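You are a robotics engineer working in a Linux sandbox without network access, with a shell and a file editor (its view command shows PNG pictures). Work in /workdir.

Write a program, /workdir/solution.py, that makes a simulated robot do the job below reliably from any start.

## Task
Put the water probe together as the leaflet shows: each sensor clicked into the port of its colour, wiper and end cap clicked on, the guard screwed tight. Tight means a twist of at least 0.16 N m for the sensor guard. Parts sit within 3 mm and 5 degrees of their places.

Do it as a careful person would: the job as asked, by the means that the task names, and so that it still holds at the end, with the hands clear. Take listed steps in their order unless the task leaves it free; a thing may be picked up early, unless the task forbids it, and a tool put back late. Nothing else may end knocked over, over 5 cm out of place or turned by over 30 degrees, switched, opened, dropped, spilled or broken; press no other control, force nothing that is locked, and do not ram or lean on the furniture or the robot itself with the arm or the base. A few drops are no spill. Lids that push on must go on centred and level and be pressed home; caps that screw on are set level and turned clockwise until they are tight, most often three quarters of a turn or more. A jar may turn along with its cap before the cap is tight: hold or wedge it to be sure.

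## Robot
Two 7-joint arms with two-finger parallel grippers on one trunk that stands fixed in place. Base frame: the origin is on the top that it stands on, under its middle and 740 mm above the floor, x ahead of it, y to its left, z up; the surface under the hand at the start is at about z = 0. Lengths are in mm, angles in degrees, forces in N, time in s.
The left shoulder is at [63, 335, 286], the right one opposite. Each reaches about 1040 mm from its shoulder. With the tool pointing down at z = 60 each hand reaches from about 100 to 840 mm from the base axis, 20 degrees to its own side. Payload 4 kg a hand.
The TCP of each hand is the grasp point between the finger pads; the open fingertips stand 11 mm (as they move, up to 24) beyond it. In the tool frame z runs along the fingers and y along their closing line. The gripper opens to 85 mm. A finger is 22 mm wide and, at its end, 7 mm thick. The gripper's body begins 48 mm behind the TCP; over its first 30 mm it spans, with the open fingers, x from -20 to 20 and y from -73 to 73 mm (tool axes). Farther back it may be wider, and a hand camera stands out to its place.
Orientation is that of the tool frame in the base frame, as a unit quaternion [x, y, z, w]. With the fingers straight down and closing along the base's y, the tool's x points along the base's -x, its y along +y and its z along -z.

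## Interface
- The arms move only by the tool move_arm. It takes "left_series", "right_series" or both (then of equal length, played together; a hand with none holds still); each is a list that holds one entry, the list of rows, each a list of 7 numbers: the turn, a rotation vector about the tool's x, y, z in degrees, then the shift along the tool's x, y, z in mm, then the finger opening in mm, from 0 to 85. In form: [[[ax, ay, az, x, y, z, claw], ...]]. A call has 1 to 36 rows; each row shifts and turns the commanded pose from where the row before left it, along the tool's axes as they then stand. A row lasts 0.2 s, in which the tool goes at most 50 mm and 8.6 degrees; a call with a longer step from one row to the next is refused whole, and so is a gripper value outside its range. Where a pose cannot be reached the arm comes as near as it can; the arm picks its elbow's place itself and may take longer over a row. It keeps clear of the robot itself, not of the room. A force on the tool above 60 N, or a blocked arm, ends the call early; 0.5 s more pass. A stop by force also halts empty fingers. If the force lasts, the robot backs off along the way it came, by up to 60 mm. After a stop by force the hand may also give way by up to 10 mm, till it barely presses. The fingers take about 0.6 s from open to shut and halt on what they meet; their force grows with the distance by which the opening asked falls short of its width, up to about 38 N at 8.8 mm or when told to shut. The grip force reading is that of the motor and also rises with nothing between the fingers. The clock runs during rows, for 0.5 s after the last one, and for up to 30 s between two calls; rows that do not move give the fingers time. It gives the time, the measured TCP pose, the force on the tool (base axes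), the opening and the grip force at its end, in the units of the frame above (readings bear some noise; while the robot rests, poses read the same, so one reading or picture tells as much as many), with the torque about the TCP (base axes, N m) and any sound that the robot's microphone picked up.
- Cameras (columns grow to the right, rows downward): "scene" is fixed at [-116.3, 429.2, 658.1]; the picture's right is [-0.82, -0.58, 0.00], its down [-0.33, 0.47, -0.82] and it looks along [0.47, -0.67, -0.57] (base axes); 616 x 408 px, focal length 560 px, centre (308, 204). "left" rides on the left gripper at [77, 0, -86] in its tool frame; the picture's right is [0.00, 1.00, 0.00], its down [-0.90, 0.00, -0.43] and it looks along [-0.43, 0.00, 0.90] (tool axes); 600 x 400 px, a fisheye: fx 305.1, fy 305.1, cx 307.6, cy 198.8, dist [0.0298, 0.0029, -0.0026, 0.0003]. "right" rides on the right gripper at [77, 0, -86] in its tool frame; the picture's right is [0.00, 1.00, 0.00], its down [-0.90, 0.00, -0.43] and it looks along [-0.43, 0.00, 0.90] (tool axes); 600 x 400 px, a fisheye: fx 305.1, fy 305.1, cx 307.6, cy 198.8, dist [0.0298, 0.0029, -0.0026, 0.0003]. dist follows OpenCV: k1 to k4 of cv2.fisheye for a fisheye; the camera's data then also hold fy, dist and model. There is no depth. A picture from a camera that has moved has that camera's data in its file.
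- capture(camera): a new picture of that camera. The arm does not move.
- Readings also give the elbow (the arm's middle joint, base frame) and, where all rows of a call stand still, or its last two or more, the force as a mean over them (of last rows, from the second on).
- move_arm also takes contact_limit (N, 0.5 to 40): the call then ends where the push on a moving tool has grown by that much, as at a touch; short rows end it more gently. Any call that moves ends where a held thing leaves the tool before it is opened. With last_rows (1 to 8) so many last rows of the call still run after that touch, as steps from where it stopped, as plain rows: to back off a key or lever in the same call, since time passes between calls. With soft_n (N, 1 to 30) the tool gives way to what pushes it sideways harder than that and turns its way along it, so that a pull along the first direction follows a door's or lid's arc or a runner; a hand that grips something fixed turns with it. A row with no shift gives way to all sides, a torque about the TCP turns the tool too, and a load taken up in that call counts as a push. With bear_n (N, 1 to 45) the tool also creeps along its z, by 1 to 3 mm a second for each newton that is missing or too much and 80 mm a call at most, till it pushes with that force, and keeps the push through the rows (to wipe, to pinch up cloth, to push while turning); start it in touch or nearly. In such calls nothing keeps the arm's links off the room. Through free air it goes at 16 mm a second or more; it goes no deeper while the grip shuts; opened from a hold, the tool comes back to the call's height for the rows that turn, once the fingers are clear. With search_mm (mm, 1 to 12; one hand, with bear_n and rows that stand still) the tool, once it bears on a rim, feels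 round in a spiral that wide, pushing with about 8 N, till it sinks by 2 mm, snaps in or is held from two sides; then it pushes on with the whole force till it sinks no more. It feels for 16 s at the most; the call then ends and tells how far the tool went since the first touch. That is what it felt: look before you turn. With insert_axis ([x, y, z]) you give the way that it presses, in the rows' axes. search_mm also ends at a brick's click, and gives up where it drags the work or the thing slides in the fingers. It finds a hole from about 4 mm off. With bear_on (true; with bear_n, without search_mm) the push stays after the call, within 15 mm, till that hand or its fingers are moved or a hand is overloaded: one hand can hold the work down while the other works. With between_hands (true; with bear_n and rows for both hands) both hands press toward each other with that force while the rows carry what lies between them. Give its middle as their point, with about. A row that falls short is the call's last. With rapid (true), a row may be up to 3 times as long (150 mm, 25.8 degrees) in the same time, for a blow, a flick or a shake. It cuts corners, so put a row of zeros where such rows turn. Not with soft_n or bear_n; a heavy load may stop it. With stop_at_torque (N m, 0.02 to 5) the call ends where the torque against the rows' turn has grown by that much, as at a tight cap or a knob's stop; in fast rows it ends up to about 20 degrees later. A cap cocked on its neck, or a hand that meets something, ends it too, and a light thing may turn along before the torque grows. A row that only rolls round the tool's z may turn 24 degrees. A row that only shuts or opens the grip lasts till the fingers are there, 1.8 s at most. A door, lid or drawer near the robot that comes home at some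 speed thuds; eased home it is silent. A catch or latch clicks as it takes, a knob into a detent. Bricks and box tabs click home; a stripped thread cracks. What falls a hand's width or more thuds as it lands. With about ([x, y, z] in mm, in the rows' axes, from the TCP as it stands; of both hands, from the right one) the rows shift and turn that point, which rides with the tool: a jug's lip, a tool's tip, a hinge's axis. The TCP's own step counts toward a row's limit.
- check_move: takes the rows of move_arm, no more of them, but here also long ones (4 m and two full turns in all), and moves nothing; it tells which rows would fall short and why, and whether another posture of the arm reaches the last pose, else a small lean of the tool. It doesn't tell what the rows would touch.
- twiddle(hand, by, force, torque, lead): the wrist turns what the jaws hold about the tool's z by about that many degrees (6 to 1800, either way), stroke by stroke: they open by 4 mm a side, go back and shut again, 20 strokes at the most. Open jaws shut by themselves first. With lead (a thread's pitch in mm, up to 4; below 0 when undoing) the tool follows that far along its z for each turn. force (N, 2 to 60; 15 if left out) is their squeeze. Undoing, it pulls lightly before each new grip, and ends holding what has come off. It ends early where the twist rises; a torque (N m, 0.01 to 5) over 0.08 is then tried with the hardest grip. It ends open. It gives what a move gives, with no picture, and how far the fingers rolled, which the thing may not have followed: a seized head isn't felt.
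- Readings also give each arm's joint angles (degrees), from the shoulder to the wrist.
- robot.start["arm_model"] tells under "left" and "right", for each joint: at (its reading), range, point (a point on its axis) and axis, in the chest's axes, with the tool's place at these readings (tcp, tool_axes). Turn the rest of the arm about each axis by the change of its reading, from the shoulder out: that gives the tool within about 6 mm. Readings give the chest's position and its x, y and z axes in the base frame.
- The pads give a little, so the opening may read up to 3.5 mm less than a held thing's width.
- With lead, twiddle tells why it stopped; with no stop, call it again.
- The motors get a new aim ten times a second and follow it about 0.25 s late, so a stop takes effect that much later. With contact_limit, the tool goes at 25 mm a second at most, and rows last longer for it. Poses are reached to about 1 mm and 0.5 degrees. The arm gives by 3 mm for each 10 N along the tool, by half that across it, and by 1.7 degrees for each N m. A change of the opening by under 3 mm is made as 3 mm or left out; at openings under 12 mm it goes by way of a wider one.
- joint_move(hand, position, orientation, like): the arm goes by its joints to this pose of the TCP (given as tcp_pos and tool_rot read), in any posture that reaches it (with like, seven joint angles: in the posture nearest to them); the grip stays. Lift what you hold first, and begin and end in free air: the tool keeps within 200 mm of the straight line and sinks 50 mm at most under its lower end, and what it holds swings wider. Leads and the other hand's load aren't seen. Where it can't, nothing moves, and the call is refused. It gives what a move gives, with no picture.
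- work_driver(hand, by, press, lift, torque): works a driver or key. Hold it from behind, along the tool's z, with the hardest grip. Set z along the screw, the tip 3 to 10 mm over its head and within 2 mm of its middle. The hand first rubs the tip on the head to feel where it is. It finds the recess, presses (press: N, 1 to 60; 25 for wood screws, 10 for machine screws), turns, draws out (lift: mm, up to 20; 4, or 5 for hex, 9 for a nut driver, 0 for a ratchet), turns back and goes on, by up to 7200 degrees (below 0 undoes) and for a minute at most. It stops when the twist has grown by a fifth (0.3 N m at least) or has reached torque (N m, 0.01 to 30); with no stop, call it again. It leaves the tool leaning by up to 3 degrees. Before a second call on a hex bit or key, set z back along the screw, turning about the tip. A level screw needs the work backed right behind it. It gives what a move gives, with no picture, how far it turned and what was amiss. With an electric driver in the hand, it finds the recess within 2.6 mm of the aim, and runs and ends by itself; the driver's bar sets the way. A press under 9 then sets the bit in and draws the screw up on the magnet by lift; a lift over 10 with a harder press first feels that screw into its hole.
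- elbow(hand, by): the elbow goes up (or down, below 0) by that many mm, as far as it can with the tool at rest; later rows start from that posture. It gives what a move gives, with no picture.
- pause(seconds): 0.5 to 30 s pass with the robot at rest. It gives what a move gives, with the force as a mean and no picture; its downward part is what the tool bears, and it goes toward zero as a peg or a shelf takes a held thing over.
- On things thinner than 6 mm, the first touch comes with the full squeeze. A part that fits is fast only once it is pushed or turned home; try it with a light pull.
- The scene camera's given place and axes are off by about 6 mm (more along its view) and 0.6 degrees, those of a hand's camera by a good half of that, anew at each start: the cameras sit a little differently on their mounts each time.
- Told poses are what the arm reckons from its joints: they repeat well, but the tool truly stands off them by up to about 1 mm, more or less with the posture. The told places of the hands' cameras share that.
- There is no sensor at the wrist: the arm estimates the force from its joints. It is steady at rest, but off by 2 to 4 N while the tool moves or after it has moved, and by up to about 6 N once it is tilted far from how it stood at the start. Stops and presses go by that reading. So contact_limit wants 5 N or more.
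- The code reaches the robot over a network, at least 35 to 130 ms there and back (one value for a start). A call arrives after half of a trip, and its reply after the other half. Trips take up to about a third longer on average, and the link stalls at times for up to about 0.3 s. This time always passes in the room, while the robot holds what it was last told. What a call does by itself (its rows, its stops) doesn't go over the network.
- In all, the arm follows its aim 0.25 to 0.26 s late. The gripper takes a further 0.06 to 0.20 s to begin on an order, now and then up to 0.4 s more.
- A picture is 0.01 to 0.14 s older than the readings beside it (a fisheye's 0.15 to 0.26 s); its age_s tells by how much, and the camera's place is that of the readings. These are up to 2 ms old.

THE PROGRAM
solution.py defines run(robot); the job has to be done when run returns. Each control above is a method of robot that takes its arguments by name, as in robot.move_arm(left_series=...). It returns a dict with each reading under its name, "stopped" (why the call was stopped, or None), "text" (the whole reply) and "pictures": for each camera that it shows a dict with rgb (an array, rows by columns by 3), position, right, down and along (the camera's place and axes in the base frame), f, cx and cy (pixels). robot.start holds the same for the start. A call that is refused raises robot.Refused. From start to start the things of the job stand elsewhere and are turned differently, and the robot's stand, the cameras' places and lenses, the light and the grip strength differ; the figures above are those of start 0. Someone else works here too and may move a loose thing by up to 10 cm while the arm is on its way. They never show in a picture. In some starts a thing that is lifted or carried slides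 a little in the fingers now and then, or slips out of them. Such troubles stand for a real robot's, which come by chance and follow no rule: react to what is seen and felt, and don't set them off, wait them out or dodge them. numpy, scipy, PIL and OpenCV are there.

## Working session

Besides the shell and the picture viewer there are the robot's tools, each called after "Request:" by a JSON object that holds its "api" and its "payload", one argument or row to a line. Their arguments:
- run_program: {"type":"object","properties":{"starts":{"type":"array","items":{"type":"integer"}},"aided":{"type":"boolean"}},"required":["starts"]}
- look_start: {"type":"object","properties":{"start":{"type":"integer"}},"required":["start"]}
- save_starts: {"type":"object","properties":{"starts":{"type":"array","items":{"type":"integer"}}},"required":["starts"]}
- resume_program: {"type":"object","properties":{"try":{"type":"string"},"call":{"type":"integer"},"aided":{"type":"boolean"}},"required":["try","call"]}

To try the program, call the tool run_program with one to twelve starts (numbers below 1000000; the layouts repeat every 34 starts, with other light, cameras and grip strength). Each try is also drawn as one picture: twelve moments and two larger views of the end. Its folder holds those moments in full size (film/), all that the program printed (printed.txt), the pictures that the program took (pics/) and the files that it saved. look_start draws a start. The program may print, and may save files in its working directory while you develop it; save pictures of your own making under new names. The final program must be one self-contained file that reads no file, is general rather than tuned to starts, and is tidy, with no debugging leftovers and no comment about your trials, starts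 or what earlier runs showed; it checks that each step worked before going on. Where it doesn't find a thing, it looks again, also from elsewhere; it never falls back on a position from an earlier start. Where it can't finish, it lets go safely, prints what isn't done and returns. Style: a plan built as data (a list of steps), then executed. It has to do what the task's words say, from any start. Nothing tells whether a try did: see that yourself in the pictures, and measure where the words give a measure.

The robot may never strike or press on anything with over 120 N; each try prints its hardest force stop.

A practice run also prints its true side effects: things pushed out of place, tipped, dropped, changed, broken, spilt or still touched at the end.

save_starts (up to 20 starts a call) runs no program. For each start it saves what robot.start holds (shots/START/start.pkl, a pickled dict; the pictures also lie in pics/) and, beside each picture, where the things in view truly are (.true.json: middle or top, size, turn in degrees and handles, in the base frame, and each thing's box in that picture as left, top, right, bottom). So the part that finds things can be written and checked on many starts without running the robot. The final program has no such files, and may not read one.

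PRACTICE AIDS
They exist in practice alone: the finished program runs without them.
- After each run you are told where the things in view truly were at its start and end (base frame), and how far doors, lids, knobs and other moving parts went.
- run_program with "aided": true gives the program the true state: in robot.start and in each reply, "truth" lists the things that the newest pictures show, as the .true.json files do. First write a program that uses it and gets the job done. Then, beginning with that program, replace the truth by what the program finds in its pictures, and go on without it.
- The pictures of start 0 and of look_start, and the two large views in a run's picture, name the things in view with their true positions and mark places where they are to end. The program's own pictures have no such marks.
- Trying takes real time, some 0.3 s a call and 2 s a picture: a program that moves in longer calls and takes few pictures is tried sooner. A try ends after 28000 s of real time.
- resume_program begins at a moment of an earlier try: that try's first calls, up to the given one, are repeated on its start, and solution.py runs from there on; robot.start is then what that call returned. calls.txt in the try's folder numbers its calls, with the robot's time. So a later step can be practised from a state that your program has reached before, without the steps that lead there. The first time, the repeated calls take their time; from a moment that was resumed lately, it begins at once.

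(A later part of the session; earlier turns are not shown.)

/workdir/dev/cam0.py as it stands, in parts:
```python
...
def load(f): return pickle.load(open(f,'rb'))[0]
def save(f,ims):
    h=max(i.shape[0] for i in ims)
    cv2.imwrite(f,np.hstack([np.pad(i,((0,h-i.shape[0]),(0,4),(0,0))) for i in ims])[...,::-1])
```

View /workdir/pics/m.png

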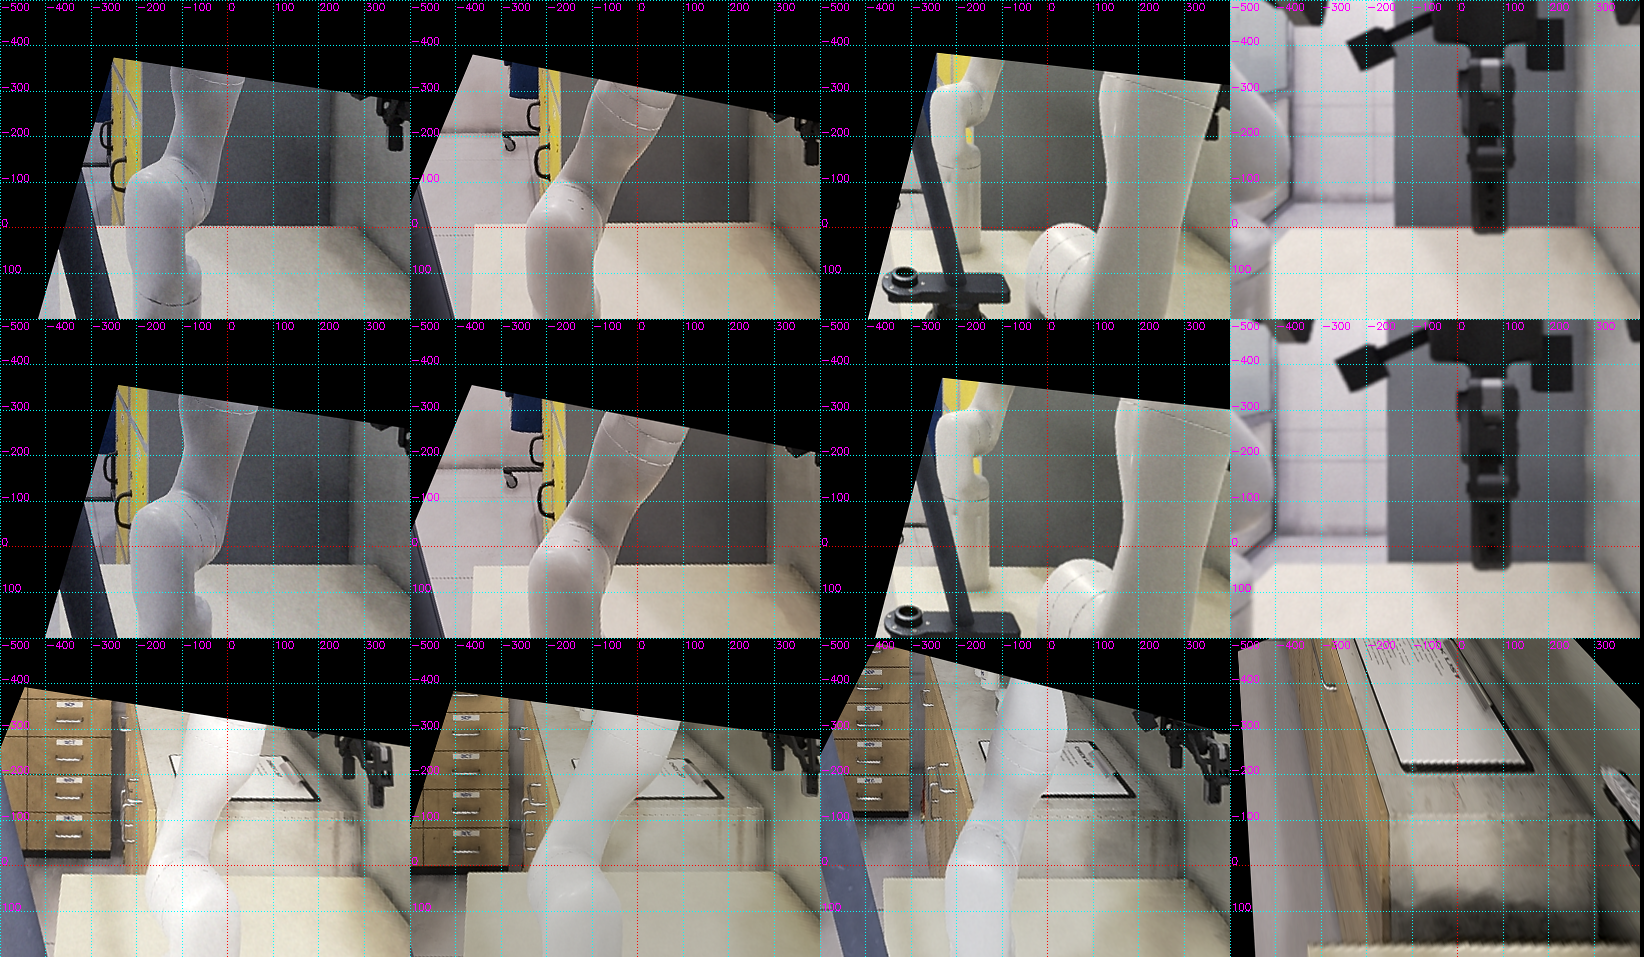

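```bash
mkdir -p /workdir/src; cd /workdir; cat > src/10_geometry.py <<'E'
# ---------------------------------------------------------------- geometry

EX, EY, EZ = np.eye(3)
DOWN = np.diag([-1.0, 1.0, -1.0])


def unit(v):
    v = np.asarray(v, float)
    return v / np.linalg.norm(v, axis=-1, keepdims=True)


def wrap(degrees):
    return (degrees + 180.0) % 360.0 - 180.0


def angle_between(a, b):
    return float(np.degrees(np.arccos(np.clip(unit(a) @ unit(b), -1, 1))))


def turn(axis, degrees):
    """Rotation matrices about one axis, for one angle or an array of angles."""
    x, y, z = unit(axis)
    k = np.array([[0, -z, y], [z, 0, -x], [-y, x, 0]])
    a = np.radians(degrees)[..., None, None]
    return np.eye(3) + np.sin(a) * k + (1 - np.cos(a)) * (k @ k)


def frame(rot=np.eye(3), pos=(0, 0, 0)):
    t = np.eye(4)
    t[:3, :3], t[:3, 3] = rot, pos
    return t


def shifted(t, shift):
    return frame(t[:3, :3], t[:3, 3] + shift)


def nudge(six):
    """The frame of a shift (mm) and a rotation vector (degrees)."""
    return frame(Rotation.from_rotvec(six[3:], degrees=True).as_matrix(), six[:3])


def carry(t, points):
    return np.asarray(points, float) @ t[:3, :3].T + t[:3, 3]


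def axis_frame(foot, axis):
    """A frame at foot with z along axis and y level."""
    z = unit(axis)
    y = unit(np.cross(EZ, z)) if abs(z[2]) < 0.9 else unit(np.cross(z, EX))
    return frame(np.array([np.cross(y, z), y, z]).T, foot)


def between(a, b, share):
    """The frame part of the way from a to b."""
    spin = Rotation.from_matrix(a[:3, :3].T @ b[:3, :3]).as_rotvec()
    return frame(a[:3, :3] @ Rotation.from_rotvec(spin * share).as_matrix(),
                 a[:3, 3] + share * (b[:3, 3] - a[:3, 3]))


E
cat > src/20_kinematics.py <<'E'
# ---------------------------------------------------------------- the robot's shape

CAMERA = frame(np.array([[0, 1, 0], [-0.9026, 0, -0.4305], [-0.4305, 0, 0.9026]]).T, (77, 0, -86))
PAD_WIDTH = 22.0


def fingertip(opening):
    """How far the fingertips stand beyond the TCP."""
    return 24.0 - 57.0 + np.sqrt(57.0 ** 2 - ((opening - 12.0) / 2) ** 2)


def hand_balls(opening):
    """Balls (x, y, z, radius in the tool frame) that fill the hand, the fingers first."""
    h, t = opening / 2, fingertip(opening)
    finger = [(x, h + 3.5, t - z, 3.5) for x in (-7.5, 0, 7.5) for z in (3.5, 10, 17, 24, 31)]
    finger += [(x, h + y, t - 0.5, 0.5) for x in (-10.5, 10.5) for y in (0.5, 6.5)]
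    finger += [(x, h + 8, t - z, 5) for x in (-4, 4) for z in (12, 20, 28)]
    outer = np.array([56 + opening / 8, -62 - opening / 4.5])
    for x in (-6, 6):
        finger += [(x, h + 9, t - 40, 9), (x, h + 23, t - 47, 11), (x, *outer, 13),
                   (x, *(outer + (h + 23, t - 47)) / 2, 13), (x, h / 2 + 11, t / 2 - 52, 13)]
    finger = np.array(finger)
    body = [(0, y, -67, 21) for y in (-24, -8, 8, 24)] + [(0, y, -90, 26) for y in (-20, 20)]
    body += [(0, 0, z, 43) for z in (-120, -150, -185, -220, -255)]
    body += [(-42, y, z, 19) for y in (-8, 8) for z in (-90, -108)]
    body += [(84, 0, -95, 22), (55, 0, -112, 12)] + [(63, y, -151, 23) for y in (-27, 0, 27)]
    return np.vstack([finger, finger * (1, -1, 1, 1), body])


class Kinematics:
    """Forward and inverse kinematics of one arm, whose axes at zero are upright and level in turn."""

    def __init__(self, model, chest):
        self.limits = np.array(model["range"], float)
        self.points = np.array(model["point"], float) + chest
        self.axes = unit(model["axis"])
        self.tcp = np.array(model["tcp"], float) + chest
        self.tool = np.array(model["tool_axes"], float).T
        points, tools, axes = self.forward(-np.array([model["at"]], float))
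        self.points, self.axes = points[0], np.round(axes[0])
        self.tcp, self.tool = tools[0, :3, 3], np.round(tools[0, :3, :3])
        self.signs = self.axes.sum(axis=1)
        self.shoulder = np.array([*self.points[0, :2], self.points[1, 2]])

    def forward(self, q):
        """Joint points, tool frames and joint axes for an array of postures."""
        rot = np.tile(np.eye(3), (len(q), 1, 1))
        shift = np.zeros((len(q), 3))
        points, axes = [], []
        for i in range(7):
            points.append(rot @ self.points[i] + shift)
            axes.append(rot @ self.axes[i])
            rot = rot @ turn(self.axes[i], q[:, i])
            shift = points[-1] - rot @ self.points[i]
        tools = np.tile(np.eye(4), (len(q), 1, 1))
        tools[:, :3, :3], tools[:, :3, 3] = rot @ self.tool, rot @ self.tcp + shift
        return np.stack(points, 1), tools, np.stack(axes, 1)

    def inverse(self, tool, twists):
        """Postures for a tool frame: four for each angle of joint 3, NaN where there is none."""
        p, rot = self.points, tool[:3, :3]
        upper, fore = p[3, 2] - p[1, 2], p[5, 2] - p[3, 2]
        out, back = p[2, 1] - p[0, 1], p[5, 1] - p[2, 1]
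        w = tool[:3, 3] - rot[:, 2] * (self.tcp[2] - p[5, 2]) - self.shoulder
        t3 = np.radians(twists * self.signs[2])
        a, b = 2 * upper * fore, 2 * out * fore * np.sin(t3)
        c = w @ w - upper ** 2 - fore ** 2 - out ** 2 - back ** 2 - 2 * out * back * np.cos(t3)
        result = []
        with np.errstate(invalid="ignore"):
            t4 = np.arctan2(b, a) + np.arccos(c / np.hypot(a, b))
            vx = fore * np.sin(t4) * np.cos(t3) - back * np.sin(t3)
            vy = fore * np.sin(t4) * np.sin(t3) + back * np.cos(t3) + out
            vz = upper + fore * np.cos(t4)
            for side in (1, -1):
                ux = side * np.sqrt(w[0] ** 2 + w[1] ** 2 - vy ** 2)
                t1 = np.arctan2(w[1], w[0]) - np.arctan2(vy, ux)
                t2 = np.arctan2(ux, w[2]) - np.arctan2(vx, vz)
                arm = np.degrees([t1, t2, t3, t4])
                m = turn(EZ, arm[0]) @ turn(EY, arm[1]) @ turn(EZ, arm[2]) @ turn(EY, arm[3])
                m = m.transpose(0, 2, 1) @ rot @ self.tool.T
                for flip in (1, -1):
                    wrist = np.degrees([np.arctan2(flip * m[:, 1, 2], flip * m[:, 0, 2]),
                                        flip * np.arccos(np.clip(m[:, 2, 2], -1, 1)),
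                                        np.arctan2(flip * m[:, 2, 1], -flip * m[:, 2, 0])])
                    result.append(wrap(np.vstack([arm, wrist]).T * self.signs))
        return np.vstack(result)

    def margin(self, q):
        """Degrees left to the nearest joint limit (the elbow's count three times, as it sets the reach)."""
        left = np.minimum(q - self.limits[:, 0], self.limits[:, 1] - q) * (1, 1, 1, 3, 1, 1, 1)
        return np.nan_to_num(left.min(axis=-1), nan=-99)

    def link_balls(self, points):
        """Balls along the upper arm and the forearm, for an array of joint points."""
        share = np.linspace(0, 1, 8)[None, 1:, None]
        upper = points[:, 1:2] + share * (points[:, 3:4] - points[:, 1:2])
        fore = points[:, 3:4] + share * (points[:, 5:6] - points[:, 3:4])
        return np.concatenate([upper, fore], 1), np.array([52.0] * 5 + [58, 64, 56, 52, 48, 46, 46, 48, 52])


E
cat > src/30_solids.py <<'E'
# ---------------------------------------------------------------- what the arms keep clear of


class Solids:
    """Boxes and cylinders, each given by the frame of its middle and its half sizes."""

    def __init__(self, boxes=(), cylinders=()):
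        self.boxes, self.cylinders = list(boxes), list(cylinders)

    def __add__(self, other):
        return Solids(self.boxes + other.boxes, self.cylinders + other.cylinders)

    def add_box(self, base, low, high):
        low, high = np.array(low, float), np.array(high, float)
        self.boxes.append((base @ frame(pos=(low + high) / 2), (high - low) / 2))

    def add_rod(self, a, b, radius):
        a, b = np.array(a, float), np.array(b, float)
        self.cylinders.append((axis_frame((a + b) / 2, b - a), (radius, np.linalg.norm(b - a) / 2)))

    def gap(self, centres, radii):
        """The least distance to any solid for each set of balls [sets, balls, 3]; below 0 inside."""
        flat = centres.reshape(-1, 3).T.astype(np.float32)
        least = np.full(flat.shape[1], 1e4, np.float32)
        for t, half in self.boxes + self.cylinders:
            rot = t[:3, :3].T.astype(np.float32)
            local = np.abs(rot @ flat - (rot @ t[:3, 3].astype(np.float32))[:, None])
            if len(half) == 2:
                local = np.array([np.sqrt(local[0] ** 2 + local[1] ** 2), local[2]])
            local -= np.array(half, np.float32)[:, None]
            outside = np.sqrt((np.maximum(local, 0) ** 2).sum(axis=0))
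            np.minimum(least, outside + np.minimum(local.max(axis=0), 0), out=least)
        return (least.reshape(centres.shape[:-1]) - radii).min(axis=-1)

    def gap_at(self, tools, balls):
        """The least distance of balls that ride with the tool, for each tool frame."""
        tools = np.asarray(tools)
        centres = balls[:, :3] @ tools[:, :3, :3].transpose(0, 2, 1) + tools[:, None, :3, 3]
        return self.gap(centres, balls[:, 3])


def trunk():
    """The camera mast between the arms."""
    solids = Solids()
    solids.add_rod((0, 0, 0), (0, 0, 95), 55)
    solids.add_box(frame(), (-115, -35, 75), (90, 35, 110))
    solids.add_rod((0, 0, 90), (-215, 0, 900), 26)
    solids.add_box(frame(), (-290, -110, 780), (-60, 110, 1050))
    return solids


E
cat > src/40_arm.py <<'E'
# ---------------------------------------------------------------- moving an arm


class Setback(Exception):
    """A step did not work out and may be tried again."""


class Arm:
    """One arm: its readings, its moves and the planning of its postures and paths."""

    TWISTS = np.arange(-168.0, 169.0, 8.0)

    def __init__(self, robot, side, state):
        self.robot, self.side, self.state = robot, side, state
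        self.kin = Kinematics(robot.start["arm_model"][side], np.array(robot.start["chest position"]))
        self.opening = float(np.clip(self.read("gripper_width"), 0, 85))
        self.other = None
        self.load = np.zeros((0, 4))
        self.mount = np.eye(4)
        self.calibrated = False

    def read(self, name):
        return np.array(self.state[f"{self.side}_{name}"], float)

    @property
    def tool(self):
        return frame(Rotation.from_quat(self.read("tool_rot")).as_matrix(), self.read("tcp_pos"))

    @property
    def posture(self):
        return self.read("joint angles")

    def call(self, control, **arguments):
        try:
            reply = getattr(self.robot, control)(**arguments)
        except self.robot.Refused as refusal:
            raise Setback(f"{control} was refused: {refusal}") from None
        self.state.update(reply)
        trace(self, control, arguments, reply)  # DEV
        return reply

    def rows_to(self, goal, step):
        """Rows for a straight move to a tool frame, at step mm a row."""
        start = self.tool
        spin = Rotation.from_matrix(start[:3, :3].T @ goal[:3, :3]).as_rotvec(degrees=True)
        shift = goal[:3, 3] - start[:3, 3]
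        count = int(np.clip(np.ceil(max(np.linalg.norm(shift) / step, np.linalg.norm(spin) / 5)), 1, 34))
        return [[*spin / count, *between(start, goal, i / count)[:3, :3].T @ shift / count, self.opening]
                for i in range(count)]

    def play(self, rows, **options):
        rows = [[float(value) for value in row] for row in rows]
        return self.call("move_arm", **{f"{self.side}_series": [rows]}, **options)

    def still(self, count):
        return [[0, 0, 0, 0, 0, 0, self.opening]] * count

    def slide(self, goal, step=20.0, **options):
        return self.play(self.rows_to(goal, step), **options)

    def set_opening(self, opening):
        self.opening = float(opening)
        return self.play(self.still(2))

    def solids(self):
        """This arm as it stands, as an obstacle for the other."""
        points = self.kin.forward(self.posture[None])[0][0]
        solids, tool = self.column(), self.tool
        for a, b, radius in ((points[1], points[3], 62), (points[3], points[5], 56), (points[5], tool[:3, 3], 50)):
            solids.add_rod(a - 50 * unit(b - a), b + 50 * unit(b - a), radius)
        solids.add_box(tool, (-56, -78, -175), (105, 78, 25))
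        return solids

    def column(self):
        solids = Solids()
        foot = self.kin.shoulder * (1, 1, 0)
        solids.add_rod(foot, foot + 200 * EZ, 52)
        solids.add_rod(foot + 200 * EZ, self.kin.shoulder + 50 * EZ, 68)
        return solids

    def link_gap(self, q, room):
        """Clearance of the links from the room, and of the whole arm from the robot itself."""
        points, tools, _ = self.kin.forward(q)
        centres, radii = self.kin.link_balls(points)
        others = trunk() + self.other.solids()
        gap = np.minimum((room + others).gap(centres, radii), self.column().gap(centres[:, 7:], radii[7:]))
        hand = np.array([(0, -35, -40, 55), (0, 35, -40, 55), (0, 0, -100, 60), (70, 0, -100, 35),
                         (55, 0, -150, 50), (0, 0, -170, 45), (0, 0, -240, 45)], float)
        gap = np.minimum(gap, (others + self.column()).gap_at(tools, hand))
        held = hand[:, :3] @ tools[:, :3, :3].transpose(0, 2, 1) + tools[:, None, :3, 3]
        apart = np.linalg.norm(held[:, :, None] - centres[:, None, :5], axis=-1) - hand[:, 3:] - radii[:5]
        return np.minimum(gap, apart.min(axis=(1, 2)))

    def best_posture(self, tools, room, near=None):
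        """The cost and the posture at the first of these tool frames from which all are reached."""
        q = np.array([self.kin.inverse(tool, self.TWISTS) for tool in tools])
        margin = self.kin.margin(q).min(axis=0)
        sweep = np.nan_to_num(np.abs(q - q[0]), nan=999).max(axis=(0, 2))
        usable = (margin > 5) & (sweep < 70)
        if not usable.any():
            return np.inf, None
        q, margin, sweep = q[:, usable], margin[usable], sweep[usable]
        gap = self.link_gap(q.reshape(-1, 7), room).reshape(len(tools), -1).min(axis=0)
        elbow = self.kin.forward(q[-1])[0][:, 3, 2]
        travel = np.abs(q[0] - (self.posture if near is None else near))
        cost = (np.maximum(30 - margin, 0) + np.maximum(60 - gap, 0) / 2 + np.maximum(560 - elbow, 0) / 12
                + np.maximum(22 - np.abs(q[:, :, 5]).min(axis=0), 0) / 2 + np.maximum(35 - q[:, :, 3].min(axis=0), 0)
                + sweep / 8 + travel.max(axis=1) / 14 + travel.sum(axis=1) / 60)
        cost[gap < 15] = np.inf
        best = np.argmin(cost)
        return cost[best], q[0, best]

    def path_cost(self, a, b, room, spare):
        """The cost of the straight way between two postures; infinite where it comes too near anything."""
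        span = np.abs(b - a).max()
        q = a + np.linspace(0, 1, int(span / 2.5) + 2)[:, None] * (b - a)
        tools = self.kin.forward(q)[1]
        balls = np.vstack([hand_balls(self.opening), self.load])
        gap = np.minimum(room.gap_at(tools, balls), self.link_gap(q, room))
        tcp = tools[:, :3, 3]
        allowed = np.full(len(q), 30.0)
        for end, end_gap in spare:
            allowed = np.minimum(allowed, end_gap - 2 + np.abs(q - end).max(axis=1))
        if (gap < allowed).any():
            return np.inf
        way = np.linalg.norm(np.diff(tcp, axis=0), axis=1)
        return span + (way * (1 + np.maximum(tcp[1:, 2] - 250, 0) / 150)).sum() / 6

    def plan_path(self, goal, room):
        """Postures from the present one to goal with free straight ways between them."""
        ends = np.array([self.posture, goal])
        tools = self.kin.forward(ends)[1]
        balls = np.vstack([hand_balls(self.opening), self.load])
        spare = list(zip(ends, np.minimum(room.gap_at(tools, balls), self.link_gap(ends, room))))
        best = (self.path_cost(*ends, room, spare), [goal])
        if best[0] < 160:
            return best[1]
        random = np.random.default_rng(0)
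        reached = [[(0.0, [ends[0]])], [(0.0, [ends[1]])]]
        for spread in (10, 18, 28, 40, 55, 70):
            share = random.uniform(0.05, 0.95, (600, 1))
            vias = ends[0] + share * (ends[1] - ends[0]) + random.normal(0, spread, (600, 7))
            vias = vias[self.kin.margin(vias) > 8]
            via_tools = self.kin.forward(vias)[1]
            free = np.minimum(room.gap_at(via_tools, balls), self.link_gap(vias, room)) > 45
            detour = np.linalg.norm(via_tools[:, None, :3, 3] - tools[:, :3, 3], axis=-1).sum(axis=1)
            for via in vias[free][np.argsort(detour[free])[:24]]:
                ways = [self.connect(tree, via, room, spare) for tree in reached]
                if all(ways) and ways[0][0] + ways[1][0] < best[0]:
                    best = (ways[0][0] + ways[1][0], ways[0][1][1:] + ways[1][1][-2::-1])
            if best[0] < np.inf and spread > 10:
                return best[1]
        raise Setback(f"the {self.side} arm finds no free way")

    def connect(self, tree, via, room, spare):
        """Join via to the root of a tree of ways, or to its nearest branch."""
        nearest = min(tree, key=lambda way: np.abs(way[1][-1] - via).max())
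        for cost, way in [tree[0]] + ([] if nearest is tree[0] else [nearest]):
            cost += self.path_cost(way[-1], via, room, spare)
            if cost < np.inf:
                tree.append((cost, way + [via]))
                return tree[-1]
        return None

    def travel(self, goal, room):
        """Go to a posture through free air, in short joint moves."""
        start = self.posture
        for via in self.plan_path(goal, room):
            count = int(np.abs(via - start).max() / 60) + 1
            for i in range(1, count + 1):
                q = start + (via - start) * i / count
                tool = self.kin.forward(q[None])[1][0]
                reply = self.call("joint_move", hand=self.side, position=tool[:3, 3].tolist(), like=q.tolist(),
                                  orientation=Rotation.from_matrix(tool[:3, :3]).as_quat().tolist())
                if reply["stopped"]:
                    raise Setback(f"the {self.side} arm was stopped: {reply['stopped']}")
            start = via


E
cat > src/00_head.py <<'E'
"""Put the water probe together: four sensors, the wiper, the guard and the end cap."""

from dataclasses import dataclass

import cv2
import numpy as np
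from scipy import ndimage
from scipy.optimize import least_squares
from scipy.spatial.transform import Rotation

E
cat > dev/trace.py <<'E'
import time, pickle, os
from PIL import Image
np.set_printoptions(precision=1, suppress=True, linewidth=200)
KNOWN = ('time_s','chest','stopped','text','pictures','truth','tcp_pos','tool_rot','_force','wrist_torque','gripper_width','joint angles','elbow','joints allow','arm_model')
NCALL = [0]
def trace(arm, control, arguments, reply):
    NCALL[0] += 1
    if control in ('capture','check_move'): return
    extra = {k: v for k, v in reply.items() if not any(n in k for n in KNOWN)}
    opts = {k: v for k, v in arguments.items() if k not in ('hand','position','orientation','like','left_series','right_series')}
    dq = '' if 'like' not in arguments else 'dq %.0f' % np.abs(arm.posture - arguments['like']).max()
    print(f"  #{NCALL[0]} {reply['time_s']:.0f}s {arm.side[0]} {control[:5]} {opts or ''} p{arm.read('tcp_pos')} z{np.round(arm.tool[:3,2],2).tolist()} F{arm.read('force')} w{arm.read('gripper_width')} g{arm.read('grip_force')} q{arm.posture.round().astype(int)} {dq} {reply['stopped'] or ''} {extra or ''}")
def tr(r, *names):
    return [(t['name'][:8], t['centre'], t['yaw'], t['tilt']) for t in r.get('truth', []) if any(n in t['name'] for n in names)]

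E
cat > dev/aid.py <<'E'
def true_room(truth, skip=()):
    T = {t['name']: t for t in truth}
    b = T['probe body']; board = frame(turn(EZ, b['yaw'] + 90), (*b['centre'][:2], 0)) @ frame(pos=(15, 0, 0))
    s = Solids()
    s.add_box(frame(), (-2000, -2000, -100), (2000, 2000, 0))
    s.add_box(board, (285, -2000, 0), (600, 2000, 2000))
    s.add_box(board, (-200, -1000, 0), (600, -680, 2000))
    s.add_box(board, (-200, 650, 0), (600, 1500, 130))
    s.add_box(board, (-100, -240, 0), (100, 240, 8))
    s.add_box(board, (-86, 48, 0), (-64, 207, 22))
    s.add_box(board, (-17, 183, 0), (7, 207, 22))
    s.add_rod(carry(board, (-15, 0, 0)), carry(board, (-15, 0, 83)), 29)
    l = T['water probe leaflet']; lf = frame(turn(EZ, l['yaw'] + 90), (*l['centre'][:2], 0)) @ frame(turn(EY, 15), (-72, 0, 0))
    s.add_box(lf, (0, -215, 0), (150, 215, 300))
    for n, t in T.items():
        if any(k in n for k in skip): continue
        c = np.array(t['centre'], float)
        if t['tilt'] < 20 and ('sensor' in n or 'cap' in n or 'wiper' in n): s.add_rod(c - EZ * t['size'][2] / 2, c + EZ * t['size'][2] / 2, t['size'][0] / 2)
        elif 'guard' in n: s.add_rod(c * (1, 1, 0), c + 30 * EZ, 55)
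        elif 'wiper' in n: s.add_rod(c * (1, 1, 0), c + 14 * EZ, 42)
    return s
def arms_of(robot):
    state = dict(robot.start); A = {s: Arm(robot, s, state) for s in ('left', 'right')}
    A['left'].other, A['right'].other = A['right'], A['left']
    return A
def snap(arm, name, cam=None):
    cam = cam or arm.side
    r = arm.robot.capture(camera=cam); p = r['pictures'][cam]
    Image.fromarray(p['rgb']).save(name + '.png')
    pickle.dump((p, r.get('truth'), {k: v for k, v in arm.state.items() if k not in ('pictures', 'truth')}), open(name + '.pkl', 'wb'))
    return p
def look_at(arm, room, target, dirs, dist, rolls=range(0, 360, 30)):
    best = (np.inf, None)
    for d in dirs:
        for roll in rolls:
            cam = axis_frame(np.array(target) - dist * unit(d), d) @ frame(turn(EZ, roll))
            tool = cam @ np.linalg.inv(CAMERA)
            if room.gap_at([tool], hand_balls(arm.opening))[0] < 20: continue
            c, q = arm.best_posture([tool], room)
            if c < best[0]: best = (c, q)
    if best[1] is None: print('no view'); return False
    arm.travel(best[1], room); return True
def go_best(arm, room, seqs):
    res = [(*arm.best_posture(s, room), s) for s in seqs]
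    c, q, s = min(res, key=lambda r: r[0]); print('cost', c)
    arm.travel(q, room); return s
E
cat > dev/mk.sh <<'E'
#!/bin/bash
cd /workdir; cat src/00_head.py dev/trace.py src/10_geometry.py src/20_kinematics.py src/30_solids.py src/40_arm.py dev/aid.py > solution.py; cat >> solution.py
E
chmod +x dev/mk.sh; dev/mk.sh <<'E'
def run(robot):
    A=arms_of(robot); L,R=A['left'],A['right']
    room=true_room(robot.start['truth'])
    t0=time.process_time()
    go_best(R,room,[[frame(turn(EZ,y)@DOWN,(330,-480,330))] for y in range(0,360,45)])
    body=np.array([272,-170,83.])
    for i,(d,dist) in enumerate([((0,0,-1),250),((.4,0,-1),170),((0,-.6,-1),170),((-.3,-.1,-1),170),((.3,.5,-1),180)]):
        if look_at(L,room,body,[d],dist): snap(L,f'cal{i}')
    if look_at(L,room,body-(0,0,35),[(0,-1,-.45),(0,-1,-.6),(.3,-1,-.6)],190): snap(L,'bodyside')
    if look_at(L,room,(212,-40,45),[(-1,0,-.6),(-1,0,-.8),(-1,0,-1),(1,0,-.7)],170): snap(L,'rackside')
    if look_at(L,room,(221,-260,37),[(0,0,-1)],190): snap(L,'guardtop')
    if look_at(L,room,(334,-281,17),[(1,-.5,-.8),(0,-1,-.8),(0,-1,-1.3)],170): snap(L,'capside')
    if look_at(L,room,(254,17,16),[(0,0,-1)],170): snap(L,'wipertop')
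    if look_at(L,room,(254,17,16),[(-.4,-.3,-1),(-.3,-.2,-1)],170): snap(L,'wiperside')
    print('cpu',time.process_time()-t0)
    # pick the red sensor
    room=true_room(robot.start['truth'],['red'])
    L.set_opening(30)
    s=go_best(L,room,[[frame(turn(EZ,y)@DOWN,(212,-110,z)) for z in (160,80)] for y in (0,180)])
    snap(L,'pre'); L.slide(s[1]); snap(L,'at'); L.set_opening(0); print(tr(L.state,'red','body'))
    L.slide(shifted(L.tool,100*EZ)); print(tr(L.state,'red','body')); snap(L,'held')
    if look_at(R,room,(212,-110,140),[(0,1,0),(0,1,-.2),(-.5,1,-.1),(-.5,1,-.3)],170): snap(R,'heldside')
    print(tr(L.state,'red','body'))
    print('cpu',time.process_time()-t0)
E
```

```text
(no output)
```

Request:
{"api": "run_program", "payload": {
  "starts": [0],
  "aided": true
}}

```text
start 0: the program ran to its end; ended at 88 s after 49 calls; force stops 0; side effects: wp red is still touched; picture: runs/008_start0/film.png
truly, at the start (base frame, mm): blue sensor middle [212.0, -20.0, 40.0], turned -90.0 degrees; red sensor middle [212.0, -110.0, 43.0], turned -90.0 degrees; yellow sensor middle [212.0, -65.0, 44.0], turned -90.0 degrees; green sensor middle [212.0, 25.0, 44.0], turned -90.0 degrees; wiper middle [254.0, 17.0, 16.0], turned -178.0 degrees; sensor guard middle [221.0, -260.0, 37.0], turned 149.0 degrees; end cap middle [334.0, -281.0, 17.0], turned 177.0 degrees; water probe leaflet middle [498.0, -81.0, 143.0], turned -89.0 degrees; probe body middle [272.0, -170.0, 46.0], turned -90.0 degrees; grey work board middle [287.0, -170.0, 11.0], turned -90.0 degrees
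truly, at the end (base frame, mm): blue sensor middle [212.0, -20.0, 40.0], turned -90.0 degrees; red sensor middle [212.0, -111.0, 143.0], turned -90.0 degrees; yellow sensor middle [212.0, -65.0, 44.0], turned -90.0 degrees; green sensor middle [212.0, 25.0, 44.0], turned -90.0 degrees; wiper middle [254.0, 17.0, 16.0], turned -178.0 degrees; sensor guard middle [221.0, -260.0, 37.0], turned 149.0 degrees; end cap middle [334.0, -281.0, 17.0], turned 177.0 degrees; probe body middle [272.0, -170.0, 46.0], turned -90.0 degrees; grey work board middle [287.0, -170.0, 11.0], turned -90.0 degrees; water probe leaflet middle [498.0, -81.0, 143.0], turned -89.0 degrees
 w85.1 g0.1 q[ 35  51 -47  90  24  37  39] dq 1  
  #21 54s l joint  p[ 263.4 -230.3  182. ] z[-0.15, -0.69, -0.71] F[-1.9 -1.  -0.4] w85.1 g0.0 q[ 17  49 -60 106  44  12  42] dq 1  
  #22 57s l joint  p[ 358.1 -368.4  179.3] z[-0.12, -0.86, -0.5] F[ 0.4 -1.6 -0.6] w85.1 g0.1 q[ 40  53 -22  84  95 -25  34] dq 1  
  #23 60s l joint  p[ 350.7 -266.6   80.6] z[-0.22, -0.26, -0.94] F[ 0.5 -1.9  3.2] w85.1 g0.1 q[ 62  57  16  62 142 -63  28] dq 1  
  #24 63s l joint  p[ 347.1 -116.8  138.6] z[-0.25, -0.1, -0.96] F[ 2.9 -1.9  1.3] w85.1 g0.0 q[ 70  46  39  79 138 -76   5] dq 1  
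  #25 64s l joint  p[281.6   1.3  75.4] z[-0.37, 0.21, -0.9] F[ 0.3 -1.6  0.6] w85.1 g0.0 q[ 72  50  39  91 147 -77   8] dq 1  
  #26 68s l joint  p[335.5  -8.1 102.7] z[-0.02, 0.38, -0.92] F[ 0.4 -0.4 -0.8] w85.1 g0.0 q[ 84  51  47  86 160 -73  56] dq 1  
  #27 70s l joint  p[280.4   1.7  76.4] z[-0.39, 0.17, -0.9] F[ 1.4 -3.1  1.7] w85.1 g0.0 q[ 70  49  36  93 146 -76  68] dq 4  
cpu 7.150185513
  #28 72s l move_  p[280.6   1.7  76.1] z[-0.39, 0.17, -0.9] F[ 1.3 -3.   1.6] w29.7 g0.1 q[ 70  49  36  93 146 -76  68]   {'left_mean force': [1.34, -3.08, 1.6], 'right_mean force': [0.91, 2.58, 1.39]}
cost 17.235526440172436
  #29 74s l joint  p[ 288.  -102.6  250.5] z[-0.25, -0.37, -0.9] F[-0.1 -1.3  0.1] w29.7 g0.1 q[ 72  25  38  96 135 -69  57] dq 2  
  #30 76s l joint  p[ 199.2 -228.2  225.3] z[-0.25, -0.7, -0.66] F[ 0.8 -1.9  1.7] w30.0 g0.1 q[ 57  27  -1 110 102 -37  34] dq 1  
  #31 80s l joint  p[ 349.7 -251.1  220.1] z[0.33, -0.6, -0.73] F[ 1.1 -0.1  1.6] w30.0 g0.0 q[ 56  30 -12 103  59   9  63] dq 1  
  #32 83s l joint  p[ 211.7 -110.   160.1] z[-0.0, -0.0, -1.0] F[ 0.3 -0.4 -0.5] w29.7 g0.0 q[ 55  32 -24  95  15  56  96] dq 0  
  #33 84s l move_  p[ 212.2 -110.1   79.7] z[0.0, 0.0, -1.0] F[ 0.4 -1.4  2.8] w30.0 g0.0 q[ 57  39 -22 100  20  44  92]   
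  #34 86s l move_  p[ 212.4 -109.8   80. ] z[0.0, 0.0, -1.0] F[ 0.4 -1.3  2.9] w12.5 g38.4 q[ 57  39 -22 100  20  44  92]   {'left_mean force': [0.38, -1.27, 2.74], 'right_mean force': [0.97, 2.51, 1.38]}
[('red sens', [212.0, -110.0, 43.0], -90.0, 0), ('probe bo', [272.0, -170.0, 46.0], -90.0, 0)]
  #35 88s l move_  p[ 212.7 -110.1  180.2] z[-0.0, -0.0, -1.0] F[ 0.9 -0.9  0.6] w12.5 g37.4 q[ 54  31 -26  93  15  59  96]   
[('red sens', [212.0, -110.0, 143.0], -90.0, 0), ('probe bo', [272.0, -170.0, 46.0], -90.0, 0)]
no view
[('red sens', [212.0, -110.0, 143.0], -90.0, 0), ('probe bo', [272.0, -170.0, 46.0], -90.0, 0)]
cpu 8.278451187
```

```bash
cd /workdir; sed -i 's|    print(f"  #{NCALL|    log(f"  #{NCALL|' dev/trace.py; cat >> dev/trace.py <<'E'
def log(*a):
    with open('log.txt', 'a') as f: print(*a, file=f)

E
cat > src/50_view.py <<'E'
# ---------------------------------------------------------------- pictures


class View:
    """A picture with its camera. A hand camera's place is corrected by its arm's mount."""

    def __init__(self, picture, arm=None):
        self.picture, self.arm = picture, arm
        self.rgb = picture["rgb"].astype(np.float32)
        axes = Rotation.from_matrix(np.array([picture[name] for name in ("right", "down", "along")]).T)
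        self.told = frame(axes.as_matrix(), picture["position"])
        self.focal = np.array([picture["f"], picture.get("fy", picture["f"])])
        self.centre = np.array([picture["cx"], picture["cy"]])
        self.dist = picture.get("dist")

    @property
    def camera(self):
        return self.told @ self.arm.mount if self.arm else self.told

    def bend(self, angle):
        """The distance from the picture's centre, in focal lengths, of a ray at this angle."""
        if self.dist is None:
            return np.tan(np.minimum(angle, 1.5))
        return angle * np.polyval([*self.dist[::-1], 1.0], angle ** 2)

    def project(self, points, camera=None):
        camera = self.camera if camera is None else camera
        local = (np.asarray(points, float) - camera[:3, 3]) @ camera[:3, :3]
        radius = np.hypot(local[..., 0], local[..., 1]) + 1e-9
        scale = self.bend(np.minimum(np.arctan2(radius, local[..., 2]), 1.6)) / radius
        return self.centre + self.focal * local[..., :2] * scale[..., None]

    def rays(self, pixels):
        flat = (np.asarray(pixels, float) - self.centre) / self.focal
        radius = np.linalg.norm(flat, axis=-1, keepdims=True) + 1e-9
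        table = np.linspace(0, 1.45, 600)
        angle = np.interp(radius, self.bend(table), table)
        return np.concatenate([np.sin(angle) * flat / radius, np.cos(angle)], -1) @ self.camera[:3, :3].T

    @staticmethod
    def sample(image, pixels):
        """The image at a grid of pixel places [rows, columns, 2]; zero outside."""
        return cv2.remap(image, pixels.astype(np.float32), None, cv2.INTER_LINEAR)


class Patch:
    """A level grid of points, for looking at a picture as if from straight above."""

    def __init__(self, low, high, z, step):
        self.step = step
        x, y = np.meshgrid(np.arange(low[0], high[0], step), np.arange(low[1], high[1], step), indexing="ij")
        self.points = np.stack([x, y, np.full(x.shape, float(z))], -1)

    def of(self, view, image):
        return view.sample(image, view.project(self.points))

    def offsets(self, reach):
        """The x and y offsets over a square kernel."""
        line = np.arange(-int(reach / self.step), int(reach / self.step) + 1) * self.step
        return np.meshgrid(line, line, indexing="ij")

    def peak(self, score):
        """The point of the highest score, between grid points, and that score."""
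        i, j = np.unravel_index(np.argmax(score[1:-1, 1:-1]), np.array(score.shape) - 2)
        point, middle = self.points[i + 1, j + 1].copy(), score[i + 1, j + 1]
        for k, (a, b) in enumerate([(score[i, j + 1], score[i + 2, j + 1]), (score[i + 1, j], score[i + 1, j + 2])]):
            point[k] += self.step * np.clip(0.5 * (a - b) / min(a + b - 2 * middle, -1e-9), -1, 1)
        return point, float(middle)


def mean_over(image, mask):
    """At each place, the mean of the image over the mask centred there."""
    kernel = mask.astype(np.float32)
    return cv2.filter2D(image, -1, kernel / kernel.sum(), borderType=cv2.BORDER_CONSTANT)


E
cat > dev/lib.py <<'E'
import sys,pickle,json,glob
for f in ['src/00_head.py','dev/trace.py']+sorted(glob.glob('/workdir/src/[1-9]*.py')):
    f=f if f.startswith('/') else '/workdir/'+f
    exec(compile(open(f).read(),f,'exec'))
class FakeArm:
    def __init__(s): s.mount=np.eye(4); s.calibrated=False
def grid_img(view,o,ex,ey,xr,yr,res,grid=10,gamma=1):
    xs=np.arange(xr[0],xr[1],res);ys=np.arange(yr[0],yr[1],res)
    X=np.array(o)+xs[None,:,None]*np.array(ex)+ys[:,None,None]*np.array(ey)
    uv=view.project(X).astype(np.float32)
    im=cv2.remap(view.picture['rgb'],uv[...,0],uv[...,1],cv2.INTER_CUBIC)
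    im=(255*(im/255.)**gamma).astype(np.uint8)
    if grid:
        for g in range(int(np.ceil(xr[0]/grid))*grid,int(xr[1]),grid):
            c=int(round((g-xr[0])/res)); im[::4,c]=(0,255,255) if g else (255,0,0); cv2.putText(im,str(g),(c+1,10),0,.33,(255,0,255))
        for g in range(int(np.ceil(yr[0]/grid))*grid,int(yr[1]),grid):
            c=int(round((g-yr[0])/res)); im[c,::4]=(0,255,255) if g else (255,0,0); cv2.putText(im,str(g),(1,c-1),0,.33,(255,0,255))
    return im
def save(f,ims,cols=None):
    cols=cols or len(ims); h=max(i.shape[0] for i in ims)
    rows=[np.hstack([np.pad(i,((0,max(j.shape[0] for j in ims[k:k+cols])-i.shape[0]),(0,3),(0,0))) for i in ims[k:k+cols]]) for k in range(0,len(ims),cols)]
    w=max(r.shape[1] for r in rows)
    cv2.imwrite(f,np.vstack([np.pad(r,((0,3),(0,w-r.shape[1]),(0,0))) for r in rows])[...,::-1].astype(np.uint8))
E
cat > dev/t2.py <<'E'
exec(open('dev/lib.py').read())
np.set_printoptions(precision=2)
arm=FakeArm(); d='runs/008_start0/'
V=lambda n: View(pickle.load(open(d+n+'.pkl','rb'))[0],arm)
vs=[V(f'cal{i}') for i in range(5)]+[V('bodyside')]
P=np.array([[1,1,0],[1,-1,0],[-1,-1,0],[-1,1,0]])*18/2**.5
obs=[]
for v in vs:
    ch=(v.rgb.max(2)-v.rgb.min(2)); o=[]
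    for p in P+(272,-170,83):
        pa=Patch(p[:2]-20,p[:2]+20,83,.25); x,y=pa.offsets(10); r=np.hypot(x,y); im=pa.of(v,ch)
        s=mean_over(im,(r>5.3)&(r<7.4))-.5*mean_over(im,(r>7.8)&(r<9.5))-.5*mean_over(im,(r<4.8)&(r>3))
        q,sc=pa.peak(s); o.append(v.project(q)); print((q-p)[:2],end=' ')
    obs.append(o); print()
def res(x,prior=True):
    m=nudge(x[:6]); pts=P*(1+x[10])@turn(EZ,x[9]).T+x[6:9]
    return np.concatenate([(v.project(pts,v.told@m)-o).ravel()/.4 for v,o in zip(vs,obs)]+[x[:3]/3,x[3:6]/.35])
s=least_squares(res,np.r_[np.zeros(6),272,-170,83,0,0]); print(s.x, s.x[10]*18); print((s.fun[:-6]*.4).reshape(-1,8)); print(np.sqrt(np.diag(np.linalg.inv(s.jac.T@s.jac))))
arm.mount=nudge(s.x[:6]); pickle.dump(arm.mount,open('dev/mountL0.pkl','wb'))
ims=[]
def side(v,c,xr,zr,res,gamma=1):
    n=(np.array(c)-v.camera[:3,3]); n[2]=0; ex=np.cross(unit(n),EZ)
    return grid_img(v,c,ex,-EZ,xr,zr,res,gamma=gamma)
v=V('rackside')
for y in (-110,-65,-20,25): ims.append(side(v,(212,y,0),(-14,14),(-90,-10),.13))
ims.append(side(V('bodyside'),(272,-170,0),(-40,40),(-105,0),.17,.7))
ims.append(side(V('capside'),(334,-281,0),(-35,35),(-65,20),.17))
save('pics/m.png',ims)
save('pics/m2.png',[V(n).picture['rgb'] for n in ('guardtop','wipertop','wiperside','pre','at','held')],3)
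E
python3 dev/t2.py
```

```text
[-1.81 -1.84] [-1.96 -1.97] [-2.02 -1.8 ] [-1.86 -1.8 ] 
[-3.52 -1.14] [-3.67 -0.84] [-3.4  -0.67] [-3.27 -0.9 ] 
[-2.95 -0.47] [-2.89 -0.74] [-3.07 -0.74] [-3.06 -0.46] 
[ 0.21 -1.84] [ 0.12 -1.82] [ 0.1  -1.71] [ 0.3  -1.72] 
[-1.71 -2.18] [-1.87 -1.93] [-1.55 -1.81] [-1.39 -2.16] 
[-4.56  6.14] [-4.33  7.15] [-3.16  6.93] [-3.18  6.15] 
[   0.32    2.32   -0.41    0.12    0.22    0.15  270.93 -169.74   82.57   -0.32    0.  ] 0.0263983049761546
[[ 0.12 -0.15  0.26  0.03  0.09  0.09  0.09 -0.02]
 [ 0.46  0.18  0.31  0.32  0.24  0.2   0.25  0.12]
 [-0.28 -0.12  0.07 -0.3   0.16  0.01 -0.19  0.13]
 [ 0.39  0.15  0.35  0.3   0.08  0.27  0.3   0.08]
 [-0.59 -0.27 -0.67 -0.29 -0.56 -0.46 -0.39 -0.33]
 [ 0.51  0.01 -0.24  0.1  -0.49 -0.04 -0.2  -0.06]]
[0.37 0.37 0.92 0.11 0.12 0.23 0.08 0.11 0.17 0.28 0.01]
```

View /workdir/pics/m.png

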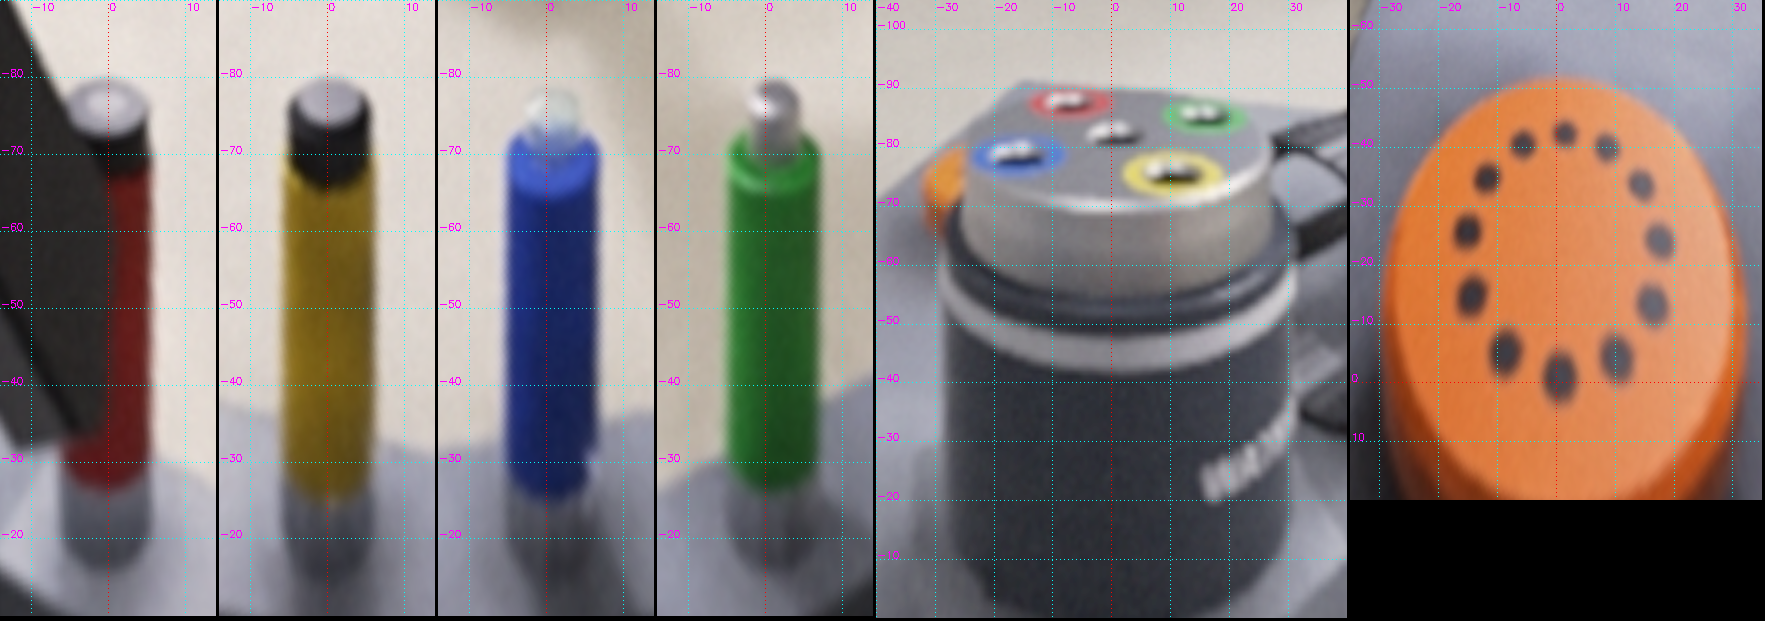

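View /workdir/pics/m2.png

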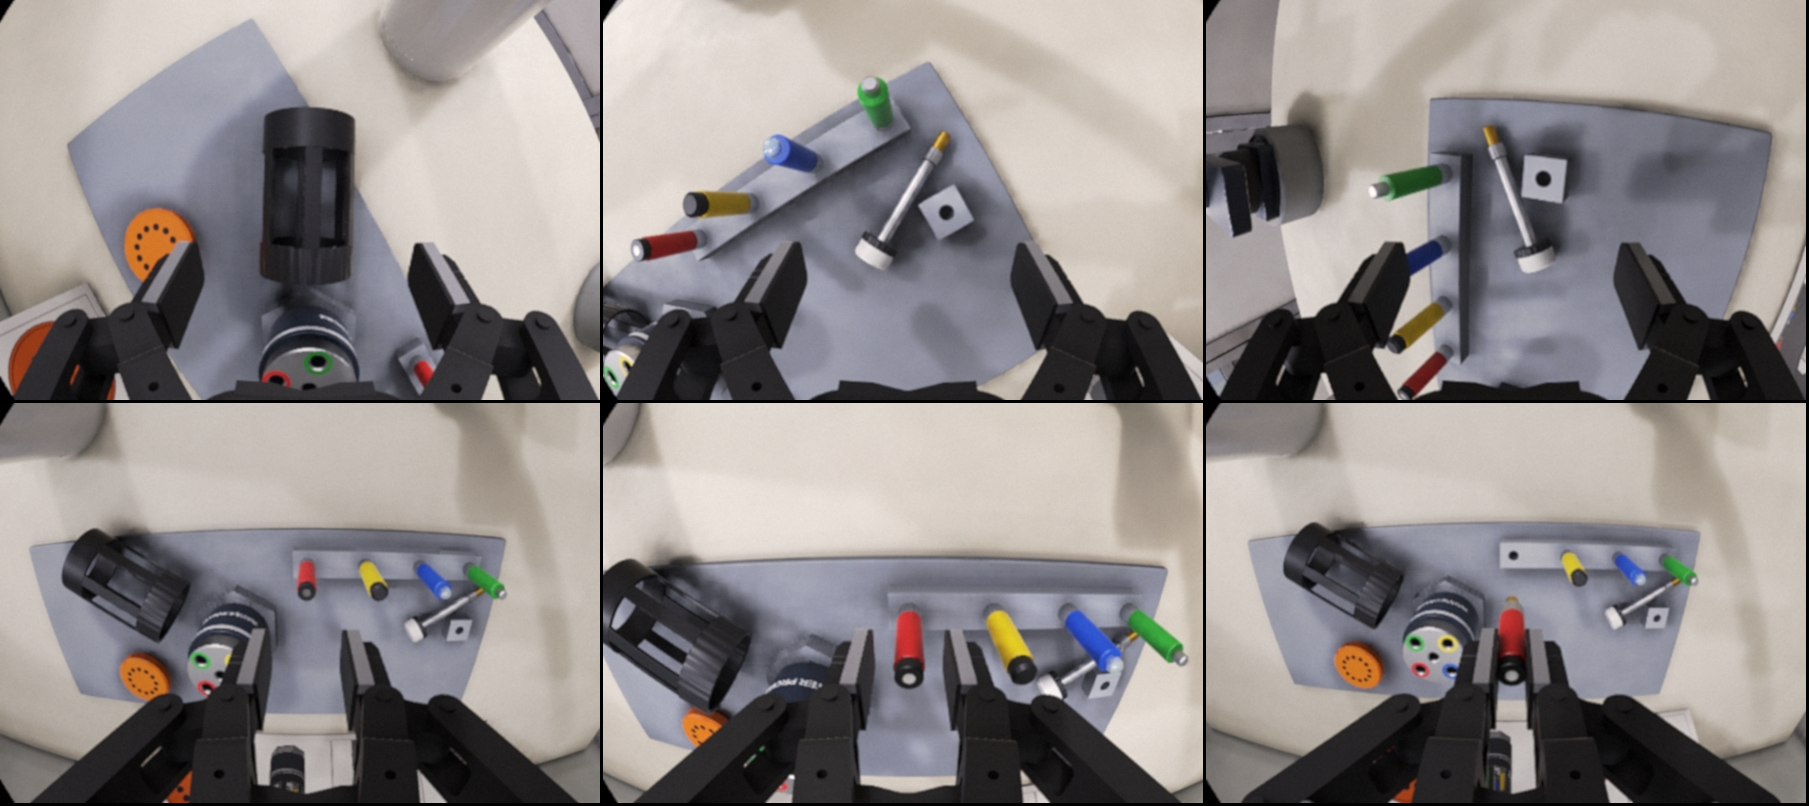

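```bash
cd /workdir; cat > dev/t3.py <<'E'
exec(open('dev/lib.py').read())
arm=FakeArm(); d='runs/008_start0/'; arm.mount=pickle.load(open('dev/mountL0.pkl','rb'))
V=lambda n: View(pickle.load(open(d+n+'.pkl','rb'))[0],arm)
def side(v,c,a,xr,zr,res,gamma=1):
    n=(np.array(c)-v.camera[:3,3]); ex=unit(np.cross(unit(n),a))
    return grid_img(v,c,ex,-a,xr,zr,res,gamma=gamma)
def ax(h,e): return turn(EZ,h)@turn(EY,-e)@EX
ims=[side(V('wipertop'),(253,17.3,16),ax(-56,6),(-18,18),(-52,52),.14),side(V('wiperside'),(253,17.3,16),ax(-56,6),(-18,18),(-52,52),.14),
 side(V('guardtop'),(220,-260,37),ax(238,0),(-40,40),(-70,70),.19,.5)]
for z in (20,26): ims.append(grid_img(V('capside'),(333,-281,z),EY,EX,(-35,35),(-35,35),.19))
save('pics/m.png',ims)
E
python3 dev/t3.py
```

```text
(no output)
```

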